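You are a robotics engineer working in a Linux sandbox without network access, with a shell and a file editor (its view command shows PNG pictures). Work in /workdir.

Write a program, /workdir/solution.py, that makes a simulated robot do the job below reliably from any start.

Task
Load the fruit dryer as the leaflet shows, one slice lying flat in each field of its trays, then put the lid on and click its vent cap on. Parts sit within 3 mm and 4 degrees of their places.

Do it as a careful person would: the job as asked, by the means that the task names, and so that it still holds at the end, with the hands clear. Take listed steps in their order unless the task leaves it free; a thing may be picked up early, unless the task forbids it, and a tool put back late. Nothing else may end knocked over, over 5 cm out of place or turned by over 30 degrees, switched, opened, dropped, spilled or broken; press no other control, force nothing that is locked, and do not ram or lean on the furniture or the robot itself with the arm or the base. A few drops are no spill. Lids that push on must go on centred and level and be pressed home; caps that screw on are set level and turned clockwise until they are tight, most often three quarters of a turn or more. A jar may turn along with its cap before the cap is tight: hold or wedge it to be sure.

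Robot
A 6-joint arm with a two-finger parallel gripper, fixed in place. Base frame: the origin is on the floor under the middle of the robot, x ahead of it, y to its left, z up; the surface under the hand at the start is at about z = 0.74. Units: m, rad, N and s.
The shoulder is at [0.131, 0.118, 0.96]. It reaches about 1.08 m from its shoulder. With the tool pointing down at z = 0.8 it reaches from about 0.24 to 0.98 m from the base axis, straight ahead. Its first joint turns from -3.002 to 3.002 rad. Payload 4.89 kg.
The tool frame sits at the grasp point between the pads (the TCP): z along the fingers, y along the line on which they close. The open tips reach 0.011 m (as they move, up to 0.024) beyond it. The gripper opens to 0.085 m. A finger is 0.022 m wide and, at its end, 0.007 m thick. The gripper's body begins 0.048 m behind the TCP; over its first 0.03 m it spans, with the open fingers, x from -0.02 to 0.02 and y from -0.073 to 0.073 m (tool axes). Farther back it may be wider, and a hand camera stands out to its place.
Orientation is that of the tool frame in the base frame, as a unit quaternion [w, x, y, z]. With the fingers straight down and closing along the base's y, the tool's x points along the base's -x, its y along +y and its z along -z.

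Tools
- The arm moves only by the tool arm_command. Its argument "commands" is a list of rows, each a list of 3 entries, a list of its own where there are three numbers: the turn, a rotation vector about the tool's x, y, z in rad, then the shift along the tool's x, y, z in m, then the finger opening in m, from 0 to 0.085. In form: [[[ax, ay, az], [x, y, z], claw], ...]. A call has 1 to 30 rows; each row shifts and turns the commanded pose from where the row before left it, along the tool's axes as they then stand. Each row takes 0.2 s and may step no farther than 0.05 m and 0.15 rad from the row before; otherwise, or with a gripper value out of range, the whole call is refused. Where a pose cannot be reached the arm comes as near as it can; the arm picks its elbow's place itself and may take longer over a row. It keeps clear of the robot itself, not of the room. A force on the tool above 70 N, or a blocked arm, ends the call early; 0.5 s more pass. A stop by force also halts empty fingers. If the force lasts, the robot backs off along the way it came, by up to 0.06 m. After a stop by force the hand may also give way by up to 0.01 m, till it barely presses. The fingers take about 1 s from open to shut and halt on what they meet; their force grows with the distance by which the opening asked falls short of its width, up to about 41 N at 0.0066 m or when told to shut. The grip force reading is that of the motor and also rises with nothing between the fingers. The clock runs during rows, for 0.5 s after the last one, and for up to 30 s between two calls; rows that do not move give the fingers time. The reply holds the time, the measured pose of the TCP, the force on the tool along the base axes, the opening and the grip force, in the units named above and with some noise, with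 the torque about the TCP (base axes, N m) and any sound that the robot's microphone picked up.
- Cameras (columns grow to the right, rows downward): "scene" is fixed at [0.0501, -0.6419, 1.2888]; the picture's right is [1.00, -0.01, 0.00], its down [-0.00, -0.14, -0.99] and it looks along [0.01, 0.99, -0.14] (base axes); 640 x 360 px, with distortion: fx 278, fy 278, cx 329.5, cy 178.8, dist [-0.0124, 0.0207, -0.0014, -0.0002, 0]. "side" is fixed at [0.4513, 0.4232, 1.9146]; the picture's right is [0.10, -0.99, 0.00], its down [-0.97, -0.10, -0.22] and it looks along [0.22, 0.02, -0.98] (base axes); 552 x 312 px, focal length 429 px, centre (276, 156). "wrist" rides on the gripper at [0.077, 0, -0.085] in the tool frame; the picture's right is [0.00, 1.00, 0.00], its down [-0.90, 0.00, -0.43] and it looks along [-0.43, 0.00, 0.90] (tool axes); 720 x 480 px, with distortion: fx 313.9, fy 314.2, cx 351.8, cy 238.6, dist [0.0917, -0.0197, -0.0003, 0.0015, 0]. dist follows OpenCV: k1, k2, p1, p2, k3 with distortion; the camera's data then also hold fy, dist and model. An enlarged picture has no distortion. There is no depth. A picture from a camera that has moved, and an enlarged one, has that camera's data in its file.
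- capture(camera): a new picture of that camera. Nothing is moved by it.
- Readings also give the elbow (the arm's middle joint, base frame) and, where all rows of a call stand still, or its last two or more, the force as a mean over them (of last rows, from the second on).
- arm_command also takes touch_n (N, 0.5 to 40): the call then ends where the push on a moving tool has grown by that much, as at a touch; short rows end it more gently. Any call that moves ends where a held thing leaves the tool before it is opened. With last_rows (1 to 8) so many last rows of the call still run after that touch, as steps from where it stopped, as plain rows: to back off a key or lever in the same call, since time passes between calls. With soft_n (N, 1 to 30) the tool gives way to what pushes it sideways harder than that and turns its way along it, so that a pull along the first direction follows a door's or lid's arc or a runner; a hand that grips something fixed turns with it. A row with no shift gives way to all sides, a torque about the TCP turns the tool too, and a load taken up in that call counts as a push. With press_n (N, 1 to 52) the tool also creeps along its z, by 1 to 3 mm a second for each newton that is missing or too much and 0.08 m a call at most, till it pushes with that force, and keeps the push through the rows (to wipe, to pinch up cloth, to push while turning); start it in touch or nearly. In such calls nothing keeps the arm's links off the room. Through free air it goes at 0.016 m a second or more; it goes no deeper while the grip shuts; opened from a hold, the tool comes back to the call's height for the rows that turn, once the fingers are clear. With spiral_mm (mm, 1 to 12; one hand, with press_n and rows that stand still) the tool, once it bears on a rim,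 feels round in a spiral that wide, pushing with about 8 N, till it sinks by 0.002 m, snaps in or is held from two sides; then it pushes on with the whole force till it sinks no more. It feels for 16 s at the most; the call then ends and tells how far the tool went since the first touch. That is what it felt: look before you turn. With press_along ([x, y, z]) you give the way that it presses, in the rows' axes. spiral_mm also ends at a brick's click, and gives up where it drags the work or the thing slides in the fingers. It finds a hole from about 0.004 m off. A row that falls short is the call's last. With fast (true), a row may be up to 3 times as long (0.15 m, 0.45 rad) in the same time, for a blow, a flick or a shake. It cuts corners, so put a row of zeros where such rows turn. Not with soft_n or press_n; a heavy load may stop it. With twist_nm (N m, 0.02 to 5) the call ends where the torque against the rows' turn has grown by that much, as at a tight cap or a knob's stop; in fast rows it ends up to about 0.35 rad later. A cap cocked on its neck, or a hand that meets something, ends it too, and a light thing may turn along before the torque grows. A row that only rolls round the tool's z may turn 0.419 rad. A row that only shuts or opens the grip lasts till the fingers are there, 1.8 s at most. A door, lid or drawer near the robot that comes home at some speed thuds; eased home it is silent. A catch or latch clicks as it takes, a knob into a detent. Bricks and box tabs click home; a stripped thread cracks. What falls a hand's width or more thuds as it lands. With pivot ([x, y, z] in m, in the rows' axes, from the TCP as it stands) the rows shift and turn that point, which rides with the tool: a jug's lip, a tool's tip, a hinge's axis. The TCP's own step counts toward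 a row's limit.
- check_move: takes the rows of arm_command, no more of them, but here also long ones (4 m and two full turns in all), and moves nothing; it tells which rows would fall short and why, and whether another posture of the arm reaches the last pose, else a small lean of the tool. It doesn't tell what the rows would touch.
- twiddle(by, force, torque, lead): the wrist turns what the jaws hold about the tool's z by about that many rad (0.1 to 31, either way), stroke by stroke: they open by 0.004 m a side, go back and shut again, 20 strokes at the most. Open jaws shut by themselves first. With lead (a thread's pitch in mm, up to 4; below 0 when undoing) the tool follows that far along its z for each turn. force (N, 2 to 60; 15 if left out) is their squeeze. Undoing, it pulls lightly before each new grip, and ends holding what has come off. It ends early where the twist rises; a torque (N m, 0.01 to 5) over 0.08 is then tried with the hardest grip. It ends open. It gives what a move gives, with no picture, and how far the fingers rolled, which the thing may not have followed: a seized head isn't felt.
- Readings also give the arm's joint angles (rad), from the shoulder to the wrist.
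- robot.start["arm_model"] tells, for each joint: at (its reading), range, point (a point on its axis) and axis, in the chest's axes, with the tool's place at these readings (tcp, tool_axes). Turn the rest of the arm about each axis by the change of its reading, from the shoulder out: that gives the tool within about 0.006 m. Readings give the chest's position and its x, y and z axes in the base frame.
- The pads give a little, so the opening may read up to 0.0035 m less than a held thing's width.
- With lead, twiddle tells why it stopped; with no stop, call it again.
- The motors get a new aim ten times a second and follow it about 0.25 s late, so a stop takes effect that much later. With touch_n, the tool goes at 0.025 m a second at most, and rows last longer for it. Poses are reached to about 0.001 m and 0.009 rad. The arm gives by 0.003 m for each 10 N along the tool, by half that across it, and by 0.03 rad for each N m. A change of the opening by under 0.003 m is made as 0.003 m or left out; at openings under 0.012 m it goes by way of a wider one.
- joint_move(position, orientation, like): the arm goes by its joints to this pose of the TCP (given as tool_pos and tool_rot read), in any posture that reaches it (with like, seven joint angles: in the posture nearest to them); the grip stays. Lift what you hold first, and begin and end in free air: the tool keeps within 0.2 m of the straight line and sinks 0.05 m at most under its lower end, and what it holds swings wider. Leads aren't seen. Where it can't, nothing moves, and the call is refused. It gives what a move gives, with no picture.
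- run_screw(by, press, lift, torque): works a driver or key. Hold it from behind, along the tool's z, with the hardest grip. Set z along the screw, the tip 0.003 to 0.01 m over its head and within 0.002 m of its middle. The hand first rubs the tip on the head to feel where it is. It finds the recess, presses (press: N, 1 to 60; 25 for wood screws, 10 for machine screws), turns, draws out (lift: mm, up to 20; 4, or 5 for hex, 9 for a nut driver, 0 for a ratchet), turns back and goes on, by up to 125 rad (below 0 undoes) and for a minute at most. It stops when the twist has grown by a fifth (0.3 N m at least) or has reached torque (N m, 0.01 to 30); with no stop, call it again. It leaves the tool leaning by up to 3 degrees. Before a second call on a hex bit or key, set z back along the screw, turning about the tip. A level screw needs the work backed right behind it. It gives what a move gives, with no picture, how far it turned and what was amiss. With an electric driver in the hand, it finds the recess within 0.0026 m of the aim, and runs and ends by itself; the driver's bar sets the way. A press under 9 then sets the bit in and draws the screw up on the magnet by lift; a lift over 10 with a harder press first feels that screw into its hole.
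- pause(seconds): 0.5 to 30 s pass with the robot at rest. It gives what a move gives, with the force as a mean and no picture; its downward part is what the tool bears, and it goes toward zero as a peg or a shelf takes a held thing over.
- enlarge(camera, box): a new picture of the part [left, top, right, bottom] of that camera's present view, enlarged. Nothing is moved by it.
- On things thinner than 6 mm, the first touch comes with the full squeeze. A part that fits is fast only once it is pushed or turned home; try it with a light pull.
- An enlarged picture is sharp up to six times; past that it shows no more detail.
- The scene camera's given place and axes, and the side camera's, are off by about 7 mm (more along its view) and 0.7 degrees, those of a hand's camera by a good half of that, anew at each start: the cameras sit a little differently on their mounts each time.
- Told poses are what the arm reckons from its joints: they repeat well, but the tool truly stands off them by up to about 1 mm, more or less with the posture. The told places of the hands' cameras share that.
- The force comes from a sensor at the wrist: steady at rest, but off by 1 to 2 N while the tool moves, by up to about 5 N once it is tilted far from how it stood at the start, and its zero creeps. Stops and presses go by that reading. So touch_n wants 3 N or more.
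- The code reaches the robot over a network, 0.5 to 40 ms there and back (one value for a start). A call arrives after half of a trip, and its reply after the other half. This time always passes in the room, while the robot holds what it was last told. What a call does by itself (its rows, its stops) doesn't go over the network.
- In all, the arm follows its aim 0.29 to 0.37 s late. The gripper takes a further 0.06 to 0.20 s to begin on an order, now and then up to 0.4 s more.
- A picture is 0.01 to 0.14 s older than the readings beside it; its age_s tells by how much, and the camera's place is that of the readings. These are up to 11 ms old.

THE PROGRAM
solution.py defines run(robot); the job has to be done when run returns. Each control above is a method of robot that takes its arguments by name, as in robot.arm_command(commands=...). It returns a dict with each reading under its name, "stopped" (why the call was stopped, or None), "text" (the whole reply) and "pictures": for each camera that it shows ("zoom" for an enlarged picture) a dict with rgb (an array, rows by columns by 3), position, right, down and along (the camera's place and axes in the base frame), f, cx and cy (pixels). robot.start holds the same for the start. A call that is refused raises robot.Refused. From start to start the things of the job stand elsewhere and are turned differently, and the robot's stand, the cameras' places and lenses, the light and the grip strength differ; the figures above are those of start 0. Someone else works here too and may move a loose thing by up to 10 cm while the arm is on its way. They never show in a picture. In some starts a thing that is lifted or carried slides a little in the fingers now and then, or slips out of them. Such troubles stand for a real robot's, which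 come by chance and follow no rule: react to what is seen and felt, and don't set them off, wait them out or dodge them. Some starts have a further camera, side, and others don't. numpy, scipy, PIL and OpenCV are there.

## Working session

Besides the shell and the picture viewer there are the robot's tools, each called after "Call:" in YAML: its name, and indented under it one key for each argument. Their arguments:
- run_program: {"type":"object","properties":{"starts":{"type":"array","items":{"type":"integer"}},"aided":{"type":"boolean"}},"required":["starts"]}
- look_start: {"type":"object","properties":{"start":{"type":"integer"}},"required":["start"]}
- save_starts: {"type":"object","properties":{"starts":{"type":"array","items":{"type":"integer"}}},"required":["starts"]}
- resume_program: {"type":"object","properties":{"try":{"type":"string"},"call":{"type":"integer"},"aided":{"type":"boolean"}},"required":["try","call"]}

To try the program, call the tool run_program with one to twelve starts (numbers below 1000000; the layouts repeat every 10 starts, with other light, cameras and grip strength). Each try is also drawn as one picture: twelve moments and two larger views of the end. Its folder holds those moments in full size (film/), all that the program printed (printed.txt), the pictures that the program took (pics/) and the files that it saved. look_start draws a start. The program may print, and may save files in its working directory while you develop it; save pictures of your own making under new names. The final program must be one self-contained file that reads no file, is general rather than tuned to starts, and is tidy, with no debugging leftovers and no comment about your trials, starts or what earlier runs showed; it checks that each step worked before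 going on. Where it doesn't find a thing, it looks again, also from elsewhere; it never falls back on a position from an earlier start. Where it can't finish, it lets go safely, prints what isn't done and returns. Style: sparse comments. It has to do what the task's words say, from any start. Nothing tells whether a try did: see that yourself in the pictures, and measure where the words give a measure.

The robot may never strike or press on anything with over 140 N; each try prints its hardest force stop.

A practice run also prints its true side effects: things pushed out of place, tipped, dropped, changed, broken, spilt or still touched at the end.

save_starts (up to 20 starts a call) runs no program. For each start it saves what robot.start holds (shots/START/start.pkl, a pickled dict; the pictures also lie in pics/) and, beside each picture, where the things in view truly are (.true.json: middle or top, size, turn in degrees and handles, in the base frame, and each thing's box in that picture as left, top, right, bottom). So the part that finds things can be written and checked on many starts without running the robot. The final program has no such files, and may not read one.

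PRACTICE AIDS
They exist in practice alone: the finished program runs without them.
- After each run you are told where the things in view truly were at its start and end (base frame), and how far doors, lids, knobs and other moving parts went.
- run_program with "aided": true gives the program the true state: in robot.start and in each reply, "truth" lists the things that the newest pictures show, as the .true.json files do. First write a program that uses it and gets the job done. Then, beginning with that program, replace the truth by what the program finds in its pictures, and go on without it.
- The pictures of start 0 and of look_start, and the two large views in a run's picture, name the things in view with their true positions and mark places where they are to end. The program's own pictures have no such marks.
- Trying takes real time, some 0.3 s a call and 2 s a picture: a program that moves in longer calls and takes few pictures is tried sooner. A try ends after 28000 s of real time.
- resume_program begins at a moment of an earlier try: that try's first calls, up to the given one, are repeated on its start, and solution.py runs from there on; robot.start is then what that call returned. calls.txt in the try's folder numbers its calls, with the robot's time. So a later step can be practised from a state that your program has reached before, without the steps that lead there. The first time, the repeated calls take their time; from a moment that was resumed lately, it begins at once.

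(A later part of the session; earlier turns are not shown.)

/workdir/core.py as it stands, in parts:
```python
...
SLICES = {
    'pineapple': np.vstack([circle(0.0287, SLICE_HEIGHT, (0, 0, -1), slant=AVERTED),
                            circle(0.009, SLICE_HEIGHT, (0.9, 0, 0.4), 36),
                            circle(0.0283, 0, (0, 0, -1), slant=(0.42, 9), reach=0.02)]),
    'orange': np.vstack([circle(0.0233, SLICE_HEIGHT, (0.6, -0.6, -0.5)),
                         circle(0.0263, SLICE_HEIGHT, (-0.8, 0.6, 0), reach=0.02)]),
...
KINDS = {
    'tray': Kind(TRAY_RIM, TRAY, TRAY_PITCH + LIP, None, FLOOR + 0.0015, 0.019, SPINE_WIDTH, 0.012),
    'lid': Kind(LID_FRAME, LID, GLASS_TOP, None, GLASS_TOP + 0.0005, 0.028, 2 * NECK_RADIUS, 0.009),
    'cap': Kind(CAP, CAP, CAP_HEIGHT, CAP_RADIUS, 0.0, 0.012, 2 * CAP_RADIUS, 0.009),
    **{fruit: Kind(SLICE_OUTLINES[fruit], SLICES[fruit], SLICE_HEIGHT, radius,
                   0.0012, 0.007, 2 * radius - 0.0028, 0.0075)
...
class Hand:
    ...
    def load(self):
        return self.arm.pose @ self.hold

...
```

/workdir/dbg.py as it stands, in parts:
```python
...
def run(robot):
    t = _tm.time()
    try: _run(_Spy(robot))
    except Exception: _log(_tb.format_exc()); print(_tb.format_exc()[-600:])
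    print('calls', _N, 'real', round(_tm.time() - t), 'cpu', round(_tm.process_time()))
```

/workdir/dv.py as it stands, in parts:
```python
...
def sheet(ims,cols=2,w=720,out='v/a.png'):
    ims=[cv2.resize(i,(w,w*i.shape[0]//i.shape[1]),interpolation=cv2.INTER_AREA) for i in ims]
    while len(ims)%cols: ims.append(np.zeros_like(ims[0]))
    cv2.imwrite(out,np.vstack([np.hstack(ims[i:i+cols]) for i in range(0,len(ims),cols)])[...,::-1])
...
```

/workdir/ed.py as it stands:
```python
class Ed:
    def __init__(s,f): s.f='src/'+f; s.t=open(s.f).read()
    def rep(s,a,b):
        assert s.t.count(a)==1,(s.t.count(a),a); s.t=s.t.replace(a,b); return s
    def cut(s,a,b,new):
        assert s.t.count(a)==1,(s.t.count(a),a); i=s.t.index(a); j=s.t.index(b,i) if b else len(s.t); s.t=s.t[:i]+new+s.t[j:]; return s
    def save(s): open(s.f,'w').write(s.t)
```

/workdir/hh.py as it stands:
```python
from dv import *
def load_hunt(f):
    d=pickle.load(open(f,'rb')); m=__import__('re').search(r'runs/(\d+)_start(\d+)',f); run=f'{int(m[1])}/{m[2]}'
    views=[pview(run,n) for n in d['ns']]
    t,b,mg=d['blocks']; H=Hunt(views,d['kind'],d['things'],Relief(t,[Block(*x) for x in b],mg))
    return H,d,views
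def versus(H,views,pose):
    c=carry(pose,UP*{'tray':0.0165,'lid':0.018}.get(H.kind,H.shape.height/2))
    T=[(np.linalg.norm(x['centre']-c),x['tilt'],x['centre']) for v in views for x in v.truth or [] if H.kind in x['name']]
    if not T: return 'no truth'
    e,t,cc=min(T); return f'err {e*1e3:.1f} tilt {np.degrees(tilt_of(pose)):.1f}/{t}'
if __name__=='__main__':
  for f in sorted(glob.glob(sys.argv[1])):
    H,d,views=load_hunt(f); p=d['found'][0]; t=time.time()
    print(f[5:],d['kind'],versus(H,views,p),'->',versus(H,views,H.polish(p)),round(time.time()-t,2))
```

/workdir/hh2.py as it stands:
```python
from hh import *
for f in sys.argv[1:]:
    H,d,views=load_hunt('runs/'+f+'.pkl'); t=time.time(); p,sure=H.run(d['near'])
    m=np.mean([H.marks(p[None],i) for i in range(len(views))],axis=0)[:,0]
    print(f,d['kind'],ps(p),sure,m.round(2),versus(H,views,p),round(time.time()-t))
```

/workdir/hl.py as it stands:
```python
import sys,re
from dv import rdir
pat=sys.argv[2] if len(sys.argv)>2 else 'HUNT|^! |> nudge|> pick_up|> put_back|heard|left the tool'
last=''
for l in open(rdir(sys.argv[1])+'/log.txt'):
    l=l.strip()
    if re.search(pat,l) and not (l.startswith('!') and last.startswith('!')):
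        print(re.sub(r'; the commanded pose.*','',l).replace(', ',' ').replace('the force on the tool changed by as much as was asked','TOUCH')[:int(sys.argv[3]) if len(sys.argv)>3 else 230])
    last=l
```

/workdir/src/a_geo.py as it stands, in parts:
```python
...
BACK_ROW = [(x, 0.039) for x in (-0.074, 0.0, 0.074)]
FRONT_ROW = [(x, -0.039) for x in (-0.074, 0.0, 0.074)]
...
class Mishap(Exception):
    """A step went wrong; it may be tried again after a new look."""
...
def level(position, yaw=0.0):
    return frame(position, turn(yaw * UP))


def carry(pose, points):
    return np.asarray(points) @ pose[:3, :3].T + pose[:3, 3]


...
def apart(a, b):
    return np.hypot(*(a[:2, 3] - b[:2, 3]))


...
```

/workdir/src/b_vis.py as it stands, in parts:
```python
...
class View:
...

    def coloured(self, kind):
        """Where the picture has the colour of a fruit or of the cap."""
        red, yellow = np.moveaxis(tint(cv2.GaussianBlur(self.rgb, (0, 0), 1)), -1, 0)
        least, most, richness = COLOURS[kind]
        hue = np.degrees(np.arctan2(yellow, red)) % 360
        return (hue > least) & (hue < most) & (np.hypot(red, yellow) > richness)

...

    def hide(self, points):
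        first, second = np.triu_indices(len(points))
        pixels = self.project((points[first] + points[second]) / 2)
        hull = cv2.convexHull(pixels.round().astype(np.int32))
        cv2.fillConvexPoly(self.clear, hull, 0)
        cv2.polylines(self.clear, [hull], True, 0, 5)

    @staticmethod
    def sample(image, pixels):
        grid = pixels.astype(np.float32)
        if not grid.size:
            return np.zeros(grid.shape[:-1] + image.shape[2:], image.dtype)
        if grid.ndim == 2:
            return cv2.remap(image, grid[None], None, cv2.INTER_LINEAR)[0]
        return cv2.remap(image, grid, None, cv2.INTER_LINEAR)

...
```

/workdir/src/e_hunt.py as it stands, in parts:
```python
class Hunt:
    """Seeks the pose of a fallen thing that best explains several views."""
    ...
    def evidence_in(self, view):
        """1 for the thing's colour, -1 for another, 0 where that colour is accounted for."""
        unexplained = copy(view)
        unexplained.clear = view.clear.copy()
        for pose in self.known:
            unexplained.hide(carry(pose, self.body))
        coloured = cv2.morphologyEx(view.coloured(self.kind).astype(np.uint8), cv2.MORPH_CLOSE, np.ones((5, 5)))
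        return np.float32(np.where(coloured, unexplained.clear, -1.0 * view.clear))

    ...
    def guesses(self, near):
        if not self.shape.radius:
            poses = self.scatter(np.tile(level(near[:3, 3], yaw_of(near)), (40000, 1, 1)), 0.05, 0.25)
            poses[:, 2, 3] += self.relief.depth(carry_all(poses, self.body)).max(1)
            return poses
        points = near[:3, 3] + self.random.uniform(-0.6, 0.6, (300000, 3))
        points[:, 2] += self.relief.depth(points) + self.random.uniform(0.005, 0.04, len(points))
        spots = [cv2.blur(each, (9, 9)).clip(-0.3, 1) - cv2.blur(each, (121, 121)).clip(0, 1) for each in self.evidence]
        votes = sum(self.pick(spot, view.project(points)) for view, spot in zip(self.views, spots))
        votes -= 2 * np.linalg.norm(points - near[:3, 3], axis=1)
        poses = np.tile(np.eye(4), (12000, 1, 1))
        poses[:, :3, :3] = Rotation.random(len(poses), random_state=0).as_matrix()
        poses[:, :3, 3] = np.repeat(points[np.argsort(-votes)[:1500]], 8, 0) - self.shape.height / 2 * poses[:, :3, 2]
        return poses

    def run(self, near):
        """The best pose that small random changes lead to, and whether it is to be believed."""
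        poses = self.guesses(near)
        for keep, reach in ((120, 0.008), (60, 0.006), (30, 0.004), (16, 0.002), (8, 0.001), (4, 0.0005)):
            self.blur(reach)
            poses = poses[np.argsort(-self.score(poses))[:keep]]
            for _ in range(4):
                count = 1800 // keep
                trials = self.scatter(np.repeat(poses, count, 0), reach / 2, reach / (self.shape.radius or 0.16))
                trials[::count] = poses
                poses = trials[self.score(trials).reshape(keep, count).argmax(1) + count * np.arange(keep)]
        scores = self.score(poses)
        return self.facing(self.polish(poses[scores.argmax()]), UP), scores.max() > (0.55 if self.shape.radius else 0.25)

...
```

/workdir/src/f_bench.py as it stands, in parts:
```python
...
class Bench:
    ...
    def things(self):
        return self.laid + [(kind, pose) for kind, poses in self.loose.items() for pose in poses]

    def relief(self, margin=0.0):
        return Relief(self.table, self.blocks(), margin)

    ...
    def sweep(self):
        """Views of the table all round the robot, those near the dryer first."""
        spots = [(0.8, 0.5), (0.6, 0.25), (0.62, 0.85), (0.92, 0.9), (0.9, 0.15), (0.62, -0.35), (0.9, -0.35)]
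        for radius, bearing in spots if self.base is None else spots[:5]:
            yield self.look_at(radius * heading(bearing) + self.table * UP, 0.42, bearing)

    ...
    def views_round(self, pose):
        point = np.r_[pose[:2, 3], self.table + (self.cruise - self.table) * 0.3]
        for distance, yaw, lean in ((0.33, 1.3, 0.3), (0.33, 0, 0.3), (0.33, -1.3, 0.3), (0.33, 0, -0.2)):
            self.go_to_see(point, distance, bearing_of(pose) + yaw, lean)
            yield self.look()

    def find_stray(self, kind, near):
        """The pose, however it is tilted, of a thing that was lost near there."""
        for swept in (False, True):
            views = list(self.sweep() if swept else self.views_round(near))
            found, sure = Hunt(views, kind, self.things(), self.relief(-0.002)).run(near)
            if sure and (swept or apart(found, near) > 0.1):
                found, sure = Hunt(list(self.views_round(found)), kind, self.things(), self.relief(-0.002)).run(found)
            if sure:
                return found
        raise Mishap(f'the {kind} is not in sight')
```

```bash
cd /workdir && ls runs/019_start13/h* | tr '\n' ' ' | sed 's/runs.019_start13.//g'; python - <<'E'
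from hh import *
ims=[]
for f in ('019_start1/h091','019_start13/h157'):
    H,d,views=load_hunt('runs/'+f+'.pkl')
    for v,e in list(zip(views,H.evidence))[1::2]:
        im=np.clip(v.rgb*300,0,255).astype(np.uint8); im[e>0]=(0,0,255); im[e==0]//=2; ims.append(im)
sheet(ims,w=600)
E
```

```text
h024.pkl h037.pkl h042.pkl h055.pkl h060.pkl h069.pkl h073.pkl h077.pkl h109.pkl h114.pkl h127.pkl h132.pkl h139.pkl h144.pkl h157.pkl h161.pkl h166.pkl h171.pkl h175.pkl h180.pkl h190.pkl h195.pkl h200.pkl h205.pkl h212.pkl h217.pkl h223.pkl h228.pkl h233.pkl h239.pkl h244.pkl h249.pkl h254.pkl h260.pkl h266.pkl h273.pkl h278.pkl h284.pkl h289.pkl h294.pkl h299.pkl h304.pkl h309.pkl h314.pkl 
```

View /workdir/v/a.png

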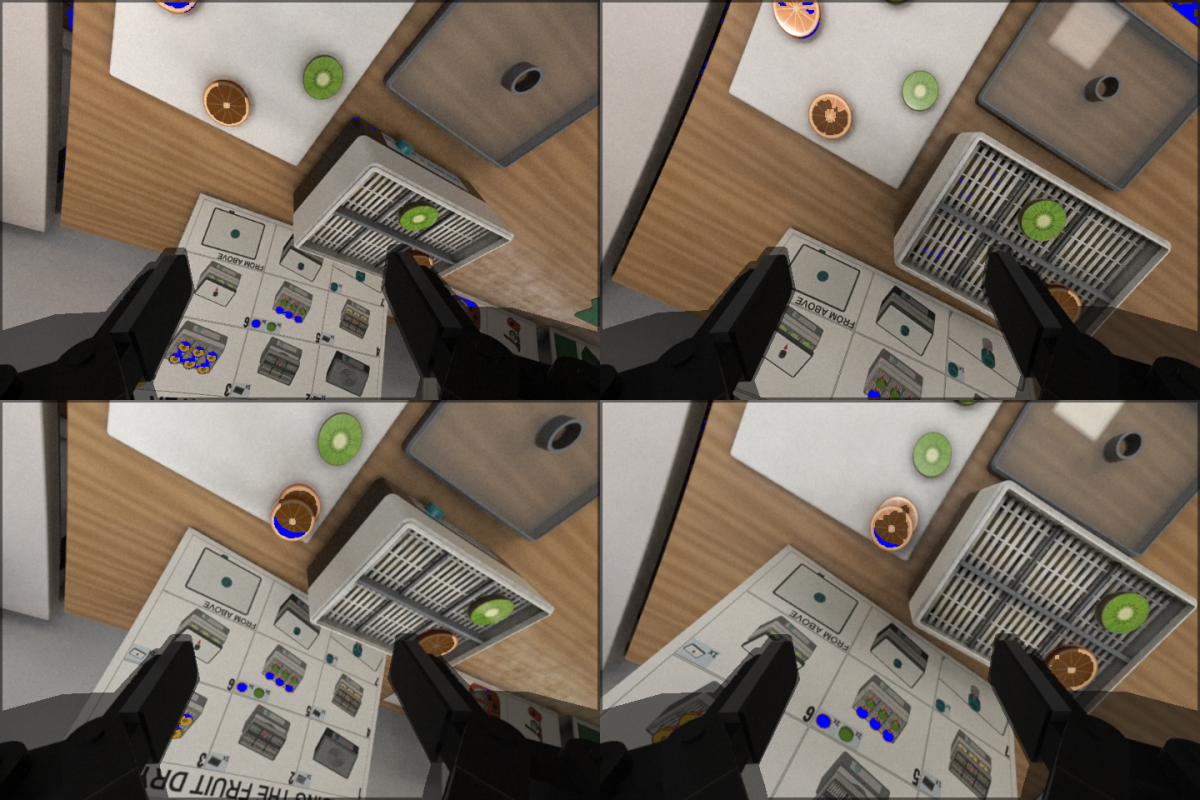

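```bash
cd /workdir && python - <<'E'
from ed import Ed
e=Ed('b_vis.py')
e.rep("    def coloured(self, kind):\n        \"\"\"Where the picture has the colour of a fruit or of the cap.\"\"\"","    def coloured(self, kind, share=1.0):\n        \"\"\"Where the picture has the hue of a fruit or of the cap, and that share of its richness.\"\"\"")
e.rep("(np.hypot(red, yellow) > richness)","(np.hypot(red, yellow) > share * richness)").save()
e=Ed('e_hunt.py')
e.cut("        \"\"\"1 for the thing's colour","        unexplained = copy","        \"\"\"1 for the thing's colour, -1 for another, 0 where its colour is pale or accounted for.\"\"\"\n")
e.cut("        coloured = cv2.morphologyEx(view.coloured","    @staticmethod","""        rich, pale = (cv2.morphologyEx(view.coloured(self.kind, share).astype(np.uint8), cv2.MORPH_CLOSE, np.ones((5, 5)))
                      for share in (1.0, 0.35))
        return np.float32(rich * unexplained.clear) - (1 - pale) * view.clear

""")
e.rep("""        votes -= 2 * np.linalg.norm(points - near[:3, 3], axis=1)
""","""        votes -= 2 * np.linalg.norm(points - near[:3, 3], axis=1) + 9 * (np.abs(np.hypot(*points.T[:2]) - 0.75) > 0.35)
""")
e.rep("scores.max() > (0.55 if self.shape.radius else 0.25)","scores.max()")
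e.rep("and whether it is to be believed","and its score")
e.save()
e=Ed('f_bench.py')
e.cut("        for swept in (False, True):","        raise Mishap(f'the {kind} is not in sight')","""        def hunt(views, around):
            return Hunt(list(views), kind, self.things(), self.relief(-0.002)).run(around)

        for swept in (False, True):
            found, score = hunt(self.sweep() if swept else self.views_round(near), near)
            if swept or score > 0.15 and apart(found, near) > 0.1:
                found, score = hunt(self.views_round(found), found)
            if score > (0.5 if KINDS[kind].radius else 0.25):
                return found
""").save()
E
python build.py dbg.py x_drop.py; sed -i 's/ps(p),sure,/ps(p),round(sure,2),/' hh2.py
python hh2.py 019_start1/h{091,095} 019_start13/h{069,109,157,161,166,171,180,190,195} 019_start2/h038 019_start5/h044
```

```text
019_start1/h091 orange [0.6821 0.0891 0.7521 yaw 120.75 tilt 4.54] 0.61 [0.34 0.13] err 0.8 tilt 4.5/0 7
019_start1/h095 orange [0.6878 0.0885 0.7403 yaw -26.78 tilt 5.74] 0.31 [0.17 0.12] err 13.1 tilt 5.7/0 7
019_start13/h069 pineapple [0.7522 0.3318 0.8295 yaw 88.05 tilt 14.51] 1.62 [0.81 0.79] err 0.7 tilt 14.5/14 9
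019_start13/h109 kiwi [0.6485 0.2849 0.7571 yaw -89.39 tilt 15.86] 1.56 [0.82 0.68] err 1.2 tilt 15.9/15 11
019_start13/h157 orange [0.7750 0.2578 0.7611 yaw -38.19 tilt 0.68] 1.0 [0.85 0.11] err 1.3 tilt 0.7/0 8
019_start13/h161 orange [0.7753 0.2579 0.7600 yaw -62.09 tilt 1.01] 0.59 [0.48 0.07] err 2.4 tilt 1.0/0 7
019_start13/h166 orange [0.2299 0.6359 0.7397 yaw 58.99 tilt 18.29] 0.39 [0.07 0.22] err 597.1 tilt 18.3/0 9
019_start13/h171 orange [0.4144 0.8590 0.7552 yaw -161.02 tilt 42.40] 0.39 [0.08 0.17] err 525.0 tilt 42.4/0 8
019_start13/h180 orange [0.2620 0.6527 0.7481 yaw 41.28 tilt 10.92] 0.36 [0.05 0.2 ] err 569.0 tilt 10.9/0 6
019_start13/h190 orange [0.7750 0.2578 0.7608 yaw 116.57 tilt 1.03] 1.52 [0.84 0.65] err 1.5 tilt 1.0/0 5
019_start13/h195 orange [0.7618 0.2595 0.7608 yaw 176.14 tilt 0.44] 1.48 [0.85 0.62] err 1.5 tilt 0.4/0 6
019_start2/h038 pineapple [0.6658 0.2902 0.7509 yaw 108.83 tilt 22.80] 1.79 [0.82 0.86] err 0.6 tilt 22.8/21 9
019_start5/h044 pineapple [0.6255 0.3073 0.7563 yaw 9.54 tilt 9.41] 1.68 [0.86 0.77] err 0.7 tilt 9.4/9 10
```

Call:
run_program:
  starts: [1,2,5,13,14,18]
  aided: true

```text
start 1: the program ran to its end; ended at 1053 s after 523 calls; force stops 0; side effects: none; picture: runs/020_start1/film.png
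truly, at the start (base frame, m): fruit dryer base middle [0.768, 0.44, 0.771], turned -89.0 degrees; drying tray middle [0.554, 0.72, 0.756], turned -89.0 degrees; pineapple ring middle [0.762, 0.258, 0.757], turned -89.0 degrees; pineapple ring middle [0.68, 0.172, 0.757], turned -22.0 degrees; pineapple ring middle [0.515, 0.083, 0.757], turned 45.0 degrees; pineapple ring middle [0.766, 0.09, 0.757], turned 112.0 degrees; pineapple ring middle [0.594, 0.254, 0.757], turned 179.0 degrees; pineapple ring middle [0.512, 0.167, 0.757], turned -114.0 degrees; drying tray middle [0.775, 0.705, 0.756], turned -99.0 degrees; orange slice middle [0.683, 0.088, 0.757], turned -89.0 degrees; orange slice middle [0.51, 0.251, 0.757], turned -22.0 degrees; orange slice middle [0.764, 0.174, 0.757], turned 45.0 degrees; kiwi slice middle [0.678, 0.256, 0.757], turned 112.0 degrees; kiwi slice middle [0.599, 0.086, 0.757], turned 179.0 degrees; kiwi slice middle [0.596, 0.17, 0.757], turned -114.0 degrees; dryer lid middle [0.568, 0.44, 0.758], turned -90.0 degrees
truly, at the end (base frame, m): fruit dryer base middle [0.768, 0.44, 0.771], turned -89.0 degrees; drying tray middle [0.773, 0.439, 0.814], turned -89.0 degrees; pineapple ring middle [0.736, 0.365, 0.812], turned -98.0 degrees; pineapple ring middle [0.812, 0.441, 0.812], turned -90.0 degrees; pineapple ring middle [0.734, 0.438, 0.812], turned 47.0 degrees; pineapple ring middle [0.814, 0.366, 0.812], turned 101.0 degrees; pineapple ring middle [0.733, 0.512, 0.812], turned -174.0 degrees; pineapple ring middle [0.81, 0.515, 0.812], turned -118.0 degrees; drying tray middle [0.772, 0.439, 0.842], turned -89.0 degrees; orange slice middle [0.813, 0.366, 0.84], turned -117.0 degrees; orange slice middle [0.81, 0.514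, 0.84], turned -35.0 degrees; orange slice middle [0.812, 0.44, 0.84], turned 41.0 degrees; kiwi slice middle [0.735, 0.363, 0.84], turned 108.0 degrees; kiwi slice middle [0.732, 0.512, 0.84], turned -10.0 degrees; kiwi slice middle [0.734, 0.438, 0.84], turned -124.0 degrees; dryer lid middle [0.773, 0.439, 0.872], turned -89.0 degrees
Looking again: the pineapple does not lie in the fingers as it should
Looking again: the pineapple does not lie in the fingers as it should
Looking again: the pineapple is not where it was
Looking again: the pineapple does not lie in the fingers as it should
Looking again: the kiwi does not lie in the fingers as it should
Looking again: the orange does not lie in the fingers as it should
Looking again: the kiwi does not lie in the fingers as it should
Looking again: the orange does not lie in the fingers as it should
Looking again: the orange does not lie in the fingers as it should
The dryer is loaded and closed.
calls {'pic': 180, 'call': 523} real 1482 cpu 143

start 2: the program ran to its end; ended at 825 s after 416 calls; force stops 0; side effects: none; picture: runs/020_start2/film.png
truly, at the start (base frame, m): fruit dryer base middle [0.765, 0.456, 0.771], turned -89.0 degrees; drying tray middle [0.565, 0.708, 0.756], turned -95.0 degrees; pineapple ring middle [0.797, 0.253, 0.757], turned -87.0 degrees; pineapple ring middle [0.718, 0.164, 0.757], turned -20.0 degrees; pineapple ring middle [0.556, 0.07, 0.757], turned 47.0 degrees; pineapple ring middle [0.807, 0.085, 0.757], turned 114.0 degrees; pineapple ring middle [0.629, 0.243, 0.757], turned -179.0 degrees; pineapple ring middle [0.551, 0.154, 0.757], turned -112.0 degrees; drying tray middle [0.782, 0.718, 0.756], turned -87.0 degrees; orange slice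 middle [0.723, 0.08, 0.757], turned -87.0 degrees; orange slice middle [0.546, 0.238, 0.757], turned -20.0 degrees; orange slice middle [0.802, 0.169, 0.757], turned 47.0 degrees; kiwi slice middle [0.713, 0.248, 0.757], turned 114.0 degrees; kiwi slice middle [0.639, 0.075, 0.757], turned -179.0 degrees; kiwi slice middle [0.634, 0.159, 0.757], turned -112.0 degrees; dryer lid middle [0.568, 0.44, 0.758], turned -90.0 degrees
truly, at the end (base frame, m): fruit dryer base middle [0.765, 0.456, 0.771], turned -89.0 degrees; drying tray middle [0.77, 0.456, 0.814], turned -89.0 degrees; pineapple ring middle [0.811, 0.382, 0.812], turned -98.0 degrees; pineapple ring middle [0.732, 0.456, 0.812], turned -31.0 degrees; pineapple ring middle [0.808, 0.531, 0.812], turned 47.0 degrees; pineapple ring middle [0.734, 0.381, 0.812], turned 103.0 degrees; pineapple ring middle [0.811, 0.457, 0.812], turned 125.0 degrees; pineapple ring middle [0.73, 0.53, 0.812], turned -124.0 degrees; drying tray middle [0.771, 0.457, 0.842], turned -89.0 degrees; orange slice middle [0.812, 0.385, 0.84], turned -78.0 degrees; orange slice middle [0.81, 0.533, 0.84], turned -16.0 degrees; orange slice middle [0.811, 0.458, 0.84], turned 42.0 degrees; kiwi slice middle [0.733, 0.382, 0.84], turned 109.0 degrees; kiwi slice middle [0.732, 0.457, 0.84], turned 169.0 degrees; kiwi slice middle [0.73, 0.531, 0.84], turned -117.0 degrees; dryer lid middle [0.771, 0.457, 0.872], turned -89.0 degrees
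Looking again: the pineapple does not lie in the fingers as it should
Looking again: the pineapple does not lie in the fingers as it should
Looking again: the pineapple does not lie in the fingers as it should
Looking again: the kiwi does not lie in the fingers as it should
Looking again: the orange does not lie in the fingers as it should
The dryer is loaded and closed.
calls {'pic': 140, 'call': 416} real 1171 cpu 100

start 5: the program ran to its end; ended at 1098 s after 573 calls; force stops 0; side effects: none; picture: runs/020_start5/film.png
truly, at the start (base frame, m): fruit dryer base middle [0.769, 0.424, 0.771], turned -89.0 degrees; drying tray middle [0.571, 0.698, 0.756], turned -91.0 degrees; pineapple ring middle [0.791, 0.241, 0.757], turned -90.0 degrees; pineapple ring middle [0.707, 0.157, 0.757], turned -23.0 degrees; pineapple ring middle [0.539, 0.073, 0.757], turned 44.0 degrees; pineapple ring middle [0.791, 0.073, 0.757], turned 111.0 degrees; pineapple ring middle [0.623, 0.241, 0.757], turned 178.0 degrees; pineapple ring middle [0.539, 0.157, 0.757], turned -115.0 degrees; drying tray middle [0.77, 0.707, 0.756], turned -92.0 degrees; orange slice middle [0.707, 0.073, 0.757], turned -90.0 degrees; orange slice middle [0.539, 0.241, 0.757], turned -23.0 degrees; orange slice middle [0.791, 0.157, 0.757], turned 44.0 degrees; kiwi slice middle [0.707, 0.241, 0.757], turned 111.0 degrees; kiwi slice middle [0.623, 0.073, 0.757], turned 178.0 degrees; kiwi slice middle [0.623, 0.157, 0.757], turned -115.0 degrees; dryer lid middle [0.575, 0.436, 0.758], turned -86.0 degrees
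truly, at the end (base frame, m): fruit dryer base middle [0.769, 0.424, 0.771], turned -89.0 degrees; drying tray middle [0.773, 0.424, 0.814], turned -89.0 degrees; pineapple ring middle [0.813, 0.351, 0.812], turned 98.0 degrees; pineapple ring middle [0.734, 0.424, 0.812], turned -28.0 degrees; pineapple ring middle [0.811, 0.499, 0.812], turned 44.0 degrees; pineapple ring middle [0.735, 0.348, 0.812], turned 106.0 degrees; pineapple ring middle [0.812, 0.425, 0.812], turned 175.0 degrees; pineapple ring middle [0.732, 0.498, 0.812], turned -115.0 degrees; drying tray middle [0.772, 0.423, 0.842], turned -89.0 degrees; orange slice middle [0.81, 0.499, 0.84], turned -96.0 degrees; orange slice middle [0.812, 0.35, 0.84], turned 25.0 degrees; orange slice middle [0.812, 0.425, 0.84], turned 37.0 degrees; kiwi slice middle [0.732, 0.423, 0.84], turned 105.0 degrees; kiwi slice middle [0.735, 0.349, 0.84], turned -155.0 degrees; kiwi slice middle [0.732, 0.497, 0.84], turned -115.0 degrees; dryer lid middle [0.772, 0.423, 0.872], turned -89.0 degrees
Looking again: the pineapple does not lie in the fingers as it should
Looking again: the pineapple does not lie in the fingers as it should
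Looking again: the pineapple does not lie in the fingers as it should
Looking again: the pineapple does not lie in the fingers as it should
Looking again: the kiwi does not lie in the fingers as it should
Looking again: the orange does not lie in the fingers as it should
Looking again: the kiwi does not lie in the fingers as it should
Looking again: the kiwi does not lie in the fingers as it should
Looking again: the orange does not lie in the fingers as it should
The dryer is loaded and closed.
calls {'pic': 198, 'call': 573} real 1661 cpu 155

start 13: the program ran to its end; ended at 836 s after 405 calls; force stops 0; side effects: none; picture: runs/020_start13/film.png
truly, at the start (base frame, m): fruit dryer base middle [0.76, 0.44, 0.771], turned -90.0 degrees; drying tray middle [0.584, 0.721, 0.756], turned -91.0 degrees; pineapple ring middle [0.76, 0.258, 0.757], turned -90.0 degrees; pineapple ring middle [0.676, 0.174, 0.757], turned -23.0 degrees; pineapple ring middle [0.508, 0.091, 0.757], turned 44.0 degrees; pineapple ring middle [0.76, 0.09, 0.757], turned 111.0 degrees; pineapple ring middle [0.592, 0.258, 0.757], turned 178.0 degrees; pineapple ring middle [0.508, 0.175, 0.757], turned -115.0 degrees; drying tray middle [0.778, 0.713, 0.756], turned -84.0 degrees; orange slice middle [0.676, 0.09, 0.757], turned -90.0 degrees; orange slice middle [0.508, 0.259, 0.757], turned -23.0 degrees; orange slice middle [0.76, 0.174, 0.757], turned 44.0 degrees; kiwi slice middle [0.676, 0.258, 0.757], turned 111.0 degrees; kiwi slice middle [0.592, 0.09, 0.757], turned 178.0 degrees; kiwi slice middle [0.592, 0.174, 0.757], turned -115.0 degrees; dryer lid middle [0.57, 0.441, 0.758], turned -89.0 degrees
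truly, at the end (base frame, m): fruit dryer base middle [0.76, 0.44, 0.771], turned -90.0 degrees; drying tray middle [0.764, 0.44, 0.814], turned -90.0 degrees; pineapple ring middle [0.805, 0.366, 0.812], turned -108.0 degrees; pineapple ring middle [0.804, 0.44, 0.812], turned -27.0 degrees; pineapple ring middle [0.804, 0.516, 0.812], turned 44.0 degrees; pineapple ring middle [0.725, 0.44, 0.812], turned 107.0 degrees; pineapple ring middle [0.726, 0.515, 0.812], turned 174.0 degrees; pineapple ring middle [0.727, 0.366, 0.812], turned -120.0 degrees; drying tray middle [0.764, 0.44, 0.842], turned -90.0 degrees; orange slice middle [0.806, 0.516, 0.84], turned -102.0 degrees; orange slice middle [0.805, 0.367, 0.84], turned 87.0 degrees; orange slice middle [0.805, 0.441, 0.84], turned 32.0 degrees; kiwi slice middle [0.725, 0.365, 0.84], turned 98.0 degrees; kiwi slice middle [0.725, 0.441, 0.84], turned 35.0 degrees; kiwi slice middle [0.725, 0.516, 0.84], turned -127.0 degrees; dryer lid middle [0.764, 0.44, 0.872], turned -90.0 degrees
Looking again: the fingers met something above the pineapple
Looking again: the kiwi does not lie in the fingers as it should
Looking again: the fingers missed the kiwi
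Looking again: the orange does not lie in the fingers as it should
Looking again: the orange does not lie in the fingers as it should
The dryer is loaded and closed.
calls {'pic': 137, 'call': 405} real 1222 cpu 122

start 14: the program ran to its end; ended at 909 s after 452 calls; force stops 0; side effects: none; picture: runs/020_start14/film.png
truly, at the start (base frame, m): fruit dryer base middle [0.767, 0.432, 0.771], turned -86.0 degrees; drying tray middle [0.565, 0.715, 0.756], turned -91.0 degrees; pineapple ring middle [0.799, 0.244, 0.757], turned -90.0 degrees; pineapple ring middle [0.714, 0.161, 0.757], turned -23.0 degrees; pineapple ring middle [0.545, 0.078, 0.757], turned 44.0 degrees; pineapple ring middle [0.797, 0.076, 0.757], turned 111.0 degrees; pineapple ring middle [0.631, 0.246, 0.757], turned 178.0 degrees; pineapple ring middle [0.546, 0.162, 0.757], turned -115.0 degrees; drying tray middle [0.768, 0.691, 0.756], turned -92.0 degrees; orange slice middle [0.713, 0.077, 0.757], turned -90.0 degrees; orange slice middle [0.547, 0.246, 0.757], turned -23.0 degrees; orange slice middle [0.798, 0.16, 0.757], turned 44.0 degrees; kiwi slice middle [0.715, 0.245, 0.757], turned 111.0 degrees; kiwi slice middle [0.629, 0.078, 0.757], turned 178.0 degrees; kiwi slice middle [0.63, 0.162, 0.757], turned -115.0 degrees; dryer lid middle [0.568, 0.444, 0.758], turned -91.0 degrees
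truly, at the end (base frame, m): fruit dryer base middle [0.765, 0.432, 0.771], turned -85.0 degrees; drying tray middle [0.77, 0.433, 0.814], turned -85.0 degrees; pineapple ring middle [0.738, 0.356, 0.812], turned -99.0 degrees; pineapple ring middle [0.732, 0.43, 0.812], turned -32.0 degrees; pineapple ring middle [0.809, 0.437, 0.812], turned 46.0 degrees; pineapple ring middle [0.815, 0.364, 0.812], turned 95.0 degrees; pineapple ring middle [0.724, 0.503, 0.812], turned 170.0 degrees; pineapple ring middle [0.803, 0.51, 0.812], turned -124.0 degrees; drying tray middle [0.771, 0.433, 0.842], turned -85.0 degrees; orange slice middle [0.803, 0.51, 0.84], turned -93.0 degrees; orange slice middle [0.816, 0.364, 0.84], turned 18.0 degrees; orange slice middle [0.809, 0.438, 0.84], turned 45.0 degrees; kiwi slice middle [0.739, 0.356, 0.84], turned 113.0 degrees; kiwi slice middle [0.725, 0.504, 0.84], turned 169.0 degrees; kiwi slice middle [0.732, 0.43, 0.84], turned -51.0 degrees; dryer lid middle [0.771, 0.434, 0.872], turned -85.0 degrees
Looking again: the pineapple does not lie in the fingers as it should
Looking again: the pineapple does not lie in the fingers as it should
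Looking again: the orange does not lie in the fingers as it should
Looking again: the orange does not lie in the fingers as it should
Looking again: the kiwi does not lie in the fingers as it should
The dryer is loaded and closed.
calls {'pic': 150, 'call': 452} real 1252 cpu 109

start 18: the program ran to its end; ended at 1142 s after 570 calls; force stops 0; side effects: none; picture: runs/020_start18/film.png
truly, at the start (base frame, m): fruit dryer base middle [0.761, 0.43, 0.771], turned -89.0 degrees; drying tray middle [0.576, 0.713, 0.756], turned -89.0 degrees; pineapple ring middle [0.761, 0.25, 0.757], turned -87.0 degrees; pineapple ring middle [0.681, 0.162, 0.757], turned -20.0 degrees; pineapple ring middle [0.517, 0.071, 0.757], turned 47.0 degrees; pineapple ring middle [0.769, 0.082, 0.757], turned 114.0 degrees; pineapple ring middle [0.593, 0.242, 0.757], turned -179.0 degrees; pineapple ring middle [0.513, 0.155, 0.757], turned -112.0 degrees; drying tray middle [0.777, 0.7, 0.756], turned -83.0 degrees; orange slice middle [0.685, 0.078, 0.757], turned -87.0 degrees; orange slice middle [0.509, 0.239, 0.757], turned -20.0 degrees; orange slice middle [0.765, 0.166, 0.757], turned 47.0 degrees; kiwi slice middle [0.677, 0.246, 0.757], turned 114.0 degrees; kiwi slice middle [0.601, 0.075, 0.757], turned -179.0 degrees; kiwi slice middle [0.597, 0.159, 0.757], turned -112.0 degrees; dryer lid middle [0.56, 0.45, 0.758], turned -89.0 degrees
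truly, at the end (base frame, m): fruit dryer base middle [0.762, 0.43, 0.771], turned -90.0 degrees; drying tray middle [0.766, 0.431, 0.814], turned -90.0 degrees; pineapple ring middle [0.729, 0.357, 0.812], turned -109.0 degrees; pineapple ring middle [0.728, 0.43, 0.812], turned -27.0 degrees; pineapple ring middle [0.805, 0.504, 0.812], turned 45.0 degrees; pineapple ring middle [0.806, 0.358, 0.812], turned 111.0 degrees; pineapple ring middle [0.805, 0.432, 0.812], turned 119.0 degrees; pineapple ring middle [0.727, 0.505, 0.812], turned -117.0 degrees; drying tray middle [0.766, 0.431, 0.842], turned -90.0 degrees; orange slice middle [0.807, 0.358, 0.84], turned 110.0 degrees; orange slice middle [0.806, 0.506, 0.84], turned -13.0 degrees; orange slice middle [0.805, 0.432, 0.84], turned 56.0 degrees; kiwi slice middle [0.728, 0.357, 0.84], turned 119.0 degrees; kiwi slice middle [0.726, 0.506, 0.84], turned -172.0 degrees; kiwi slice middle [0.727, 0.431, 0.84], turned -107.0 degrees; dryer lid middle [0.765, 0.432, 0.872], turned -90.0 degrees
Looking again: the pineapple does not lie in the fingers as it should
Looking again: the pineapple does not lie in the fingers as it should
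Looking again: the pineapple does not lie in the fingers as it should
Looking again: the orange does not lie in the fingers as it should
Looking again: the orange does not lie in the fingers as it should
Looking again: the kiwi does not lie in the fingers as it should
Looking again: the orange does not lie in the fingers as it should
Looking again: the kiwi does not lie in the fingers as it should
Looking again: the orange does not lie in the fingers as it should
The dryer is loaded and closed.
calls {'pic': 193, 'call': 570} real 1648 cpu 154
```

```bash
cd /workdir && cat > res.py <<'E'
"""Checks the last truth of each aided try against the leaflet."""
import sys,glob,os,re
from dv import *
for d in sorted(glob.glob(f'runs/{int(sys.argv[1]):03d}_start*')):
    L=open(d+'/log.txt').read()
    T=pickle.load(open(sorted(glob.glob(d+'/p[0-9]*.pkl'))[-1],'rb')).get('truth') or []
    trays=[x for x in T if x['name']=='drying tray']; errs=[]
    for x in T:
        if any(f in x['name'] for f in SLICES) and trays:
            t=min(trays,key=lambda t:abs(t['centre'][2]-0.002-x['centre'][2])); P=level(t['centre'],np.radians(t['yaw']))
            errs.append(round(1e3*min(np.hypot(*(carry(P,(*p,0))-x['centre'])[:2]) for p in BACK_ROW+FRONT_ROW),1))
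    W={}
    for k,w,f in re.findall(r'> close_on  (pine|kiwi|oran).*\n.* w (\S+) (\S+)',L): W.setdefault(k,[]).append(float(f))
    print(d[5:],'errs',len(errs),sorted(errs)[-3:],'hunts',L.count('HUNT'),'pick',L.count('> pick_up'),'nudge',L.count('> nudge'),'snap',L.count('heard: snap'),'thud',L.count('thud'),'left',L.count('left the tool'),'grip',{k:(min(v),max(v)) for k,v in W.items()})
E
python res.py 20; for s in 1 2 5 13 14 18; do python hl.py 20/$s 'HUNT|> nudge|> pick_up|! (pick|find|set|take)' 250 | sed 's/marks.*truth/truth/; s/ cpu.*//; s/pineapple/P/g; s/\[[0-9]* [0-9]* [0-9]* \([0-9]*\)\]/\1/' | awk -v s=$s '/HUNT/{h=$0; t=$NF+0; e=$(NF-4); gsub(/\(/,"",e); if (t>25 || e+0>0.003) print s, h; next} /^!/{print s,$0}' ; done
```

```text
020_start1 errs 12 [np.float64(1.3), np.float64(1.5), np.float64(1.5)] hunts 15 pick 3 nudge 4 snap 1 thud 1 left 1 grip {'pine': (1.8, 6.1), 'kiwi': (0.5, 1.5), 'oran': (0.1, 27.3)}
020_start13 errs 12 [np.float64(2.2), np.float64(2.2), np.float64(3.6)] hunts 7 pick 3 nudge 0 snap 1 thud 2 left 2 grip {'pine': (1.7, 7.0), 'kiwi': (0.1, 1.4), 'oran': (1.8, 2.9)}
020_start14 errs 12 [np.float64(1.4), np.float64(1.4), np.float64(1.8)] hunts 10 pick 4 nudge 3 snap 1 thud 0 left 1 grip {'pine': (4.2, 6.2), 'kiwi': (0.5, 1.7), 'oran': (1.6, 3.8)}
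020_start18 errs 12 [np.float64(1.4), np.float64(2.0), np.float64(2.2)] hunts 16 pick 5 nudge 3 snap 1 thud 1 left 3 grip {'pine': (0.1, 7.0), 'kiwi': (0.7, 1.6), 'oran': (1.3, 15.9)}
020_start2 errs 12 [np.float64(1.7), np.float64(1.9), np.float64(2.0)] hunts 9 pick 2 nudge 4 snap 1 thud 2 left 1 grip {'pine': (2.0, 5.2), 'kiwi': (0.9, 1.6), 'oran': (2.0, 2.8)}
020_start5 errs 12 [np.float64(1.4), np.float64(1.4), np.float64(1.7)] hunts 18 pick 3 nudge 6 snap 1 thud 0 left 2 grip {'pine': (0.2, 21.4), 'kiwi': (1.1, 14.5), 'oran': (1.2, 3.5)}
1 HUNT P 27 [0.7626 0.4478 0.8206 y-96.4 t26.9] 1.3659728754351743 truth (0.0013 (0.7600 0.4470 0.8240) 27)
1 ! take Mishap('the P is not where it was')
1 HUNT kiwi 96 [0.6381 0.3827 0.7594 y-67.0 t0.3] 1.570935257238688 truth (0.0008 (0.6380 0.3820 0.7640) 180)
1 HUNT kiwi 100 [0.6384 0.3828 0.7589 y-130.1 t0.6] 1.7832879525451757 truth (0.0009 (0.6380 0.3820 0.7640) 180)
1 HUNT kiwi 105 [0.5948 0.2547 0.7517 y-32.2 t1.2] 1.8099249355216211 truth (0.0009 (0.5950 0.2540 0.7570) 180)
1 HUNT kiwi 127 [0.6461 0.2977 0.7511 y-40.7 t29.5] 1.5622624889257946 truth (0.0005 (0.6460 0.3000 0.7560) 29)
5 HUNT P 57 [0.7404 0.3263 0.8229 y-120.0 t33.9] 1.4367550611545947 truth (0.0006 (0.7410 0.3290 0.8270) 34)
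5 HUNT P 80 [0.8042 0.2395 0.7532 y-99.0 t2.5] 1.6554461632632862 truth (0.0014 (0.8050 0.2390 0.7570) 180)
5 HUNT P 84 [0.8041 0.2388 0.7526 y-44.9 t2.0] 1.8129833683914798 truth (0.0010 (0.8050 0.2390 0.7570) 180)
13 ! take Mishap('the fingers met something above the P')
13 HUNT kiwi 68 [0.6588 0.3246 0.7533 y-119.7 t37.3] 1.2636379889308795 truth (0.0009 (0.6610 0.3230 0.7580) 143)
13 ! pick_up Mishap('the fingers missed the kiwi')
13 HUNT kiwi 73 [0.6602 0.3250 0.7526 y-167.2 t36.2] 1.2479712926089717 truth (0.0006 (0.6630 0.3250 0.7570) 144)
13 HUNT kiwi 78 [0.5860 0.2602 0.7514 y161.9 t1.7] 1.764195908653495 truth (0.0006 (0.5860 0.2600 0.7570) 180)
14 HUNT P 27 [0.6751 0.3271 0.7593 y144.6 t42.9] 1.43733871101912 truth (0.0007 (0.6720 0.3280 0.7630) 41)
14 HUNT orange 86 [0.7172 0.4230 0.8473 y-100.3 t26.3] 1.1205383514494403 truth (0.0007 (0.7200 0.4230 0.8520) 27)
14 HUNT kiwi 118 [0.6607 0.3241 0.7509 y-59.5 t28.1] 1.6232205680202032 truth (0.0010 (0.6640 0.3240 0.7550) 153)
14 HUNT kiwi 123 [0.6291 0.2446 0.7518 y-61.4 t1.9] 1.8182868796277787 truth (0.0009 (0.6300 0.2450 0.7570) 180)
18 HUNT P 65 [0.8011 0.2553 0.7540 y95.6 t32.5] 1.3307874836209277 truth (0.0019 (0.8050 0.2570 0.7590) 31)
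18 HUNT orange 110 [0.7691 0.2493 0.7514 y-10.5 t0.6] 0.9490507497117948 truth (0.0013 (0.7700 0.2500 0.7570) 180)
18 HUNT orange 114 [0.7692 0.2490 0.7510 y-153.7 t0.4] 1.502174440505211 truth (0.0016 (0.7700 0.2500 0.7570) 180)
18 HUNT orange 173 [0.7768 0.2834 0.7514 y23.8 t1.3] 1.0408994603531805 truth (0.0015 (0.7780 0.2840 0.7570) 180)
18 HUNT orange 178 [0.6749 0.2447 0.7509 y-11.0 t0.7] 1.4094385689592712 truth (0.0019 (0.6760 0.2460 0.7570) 180)
```

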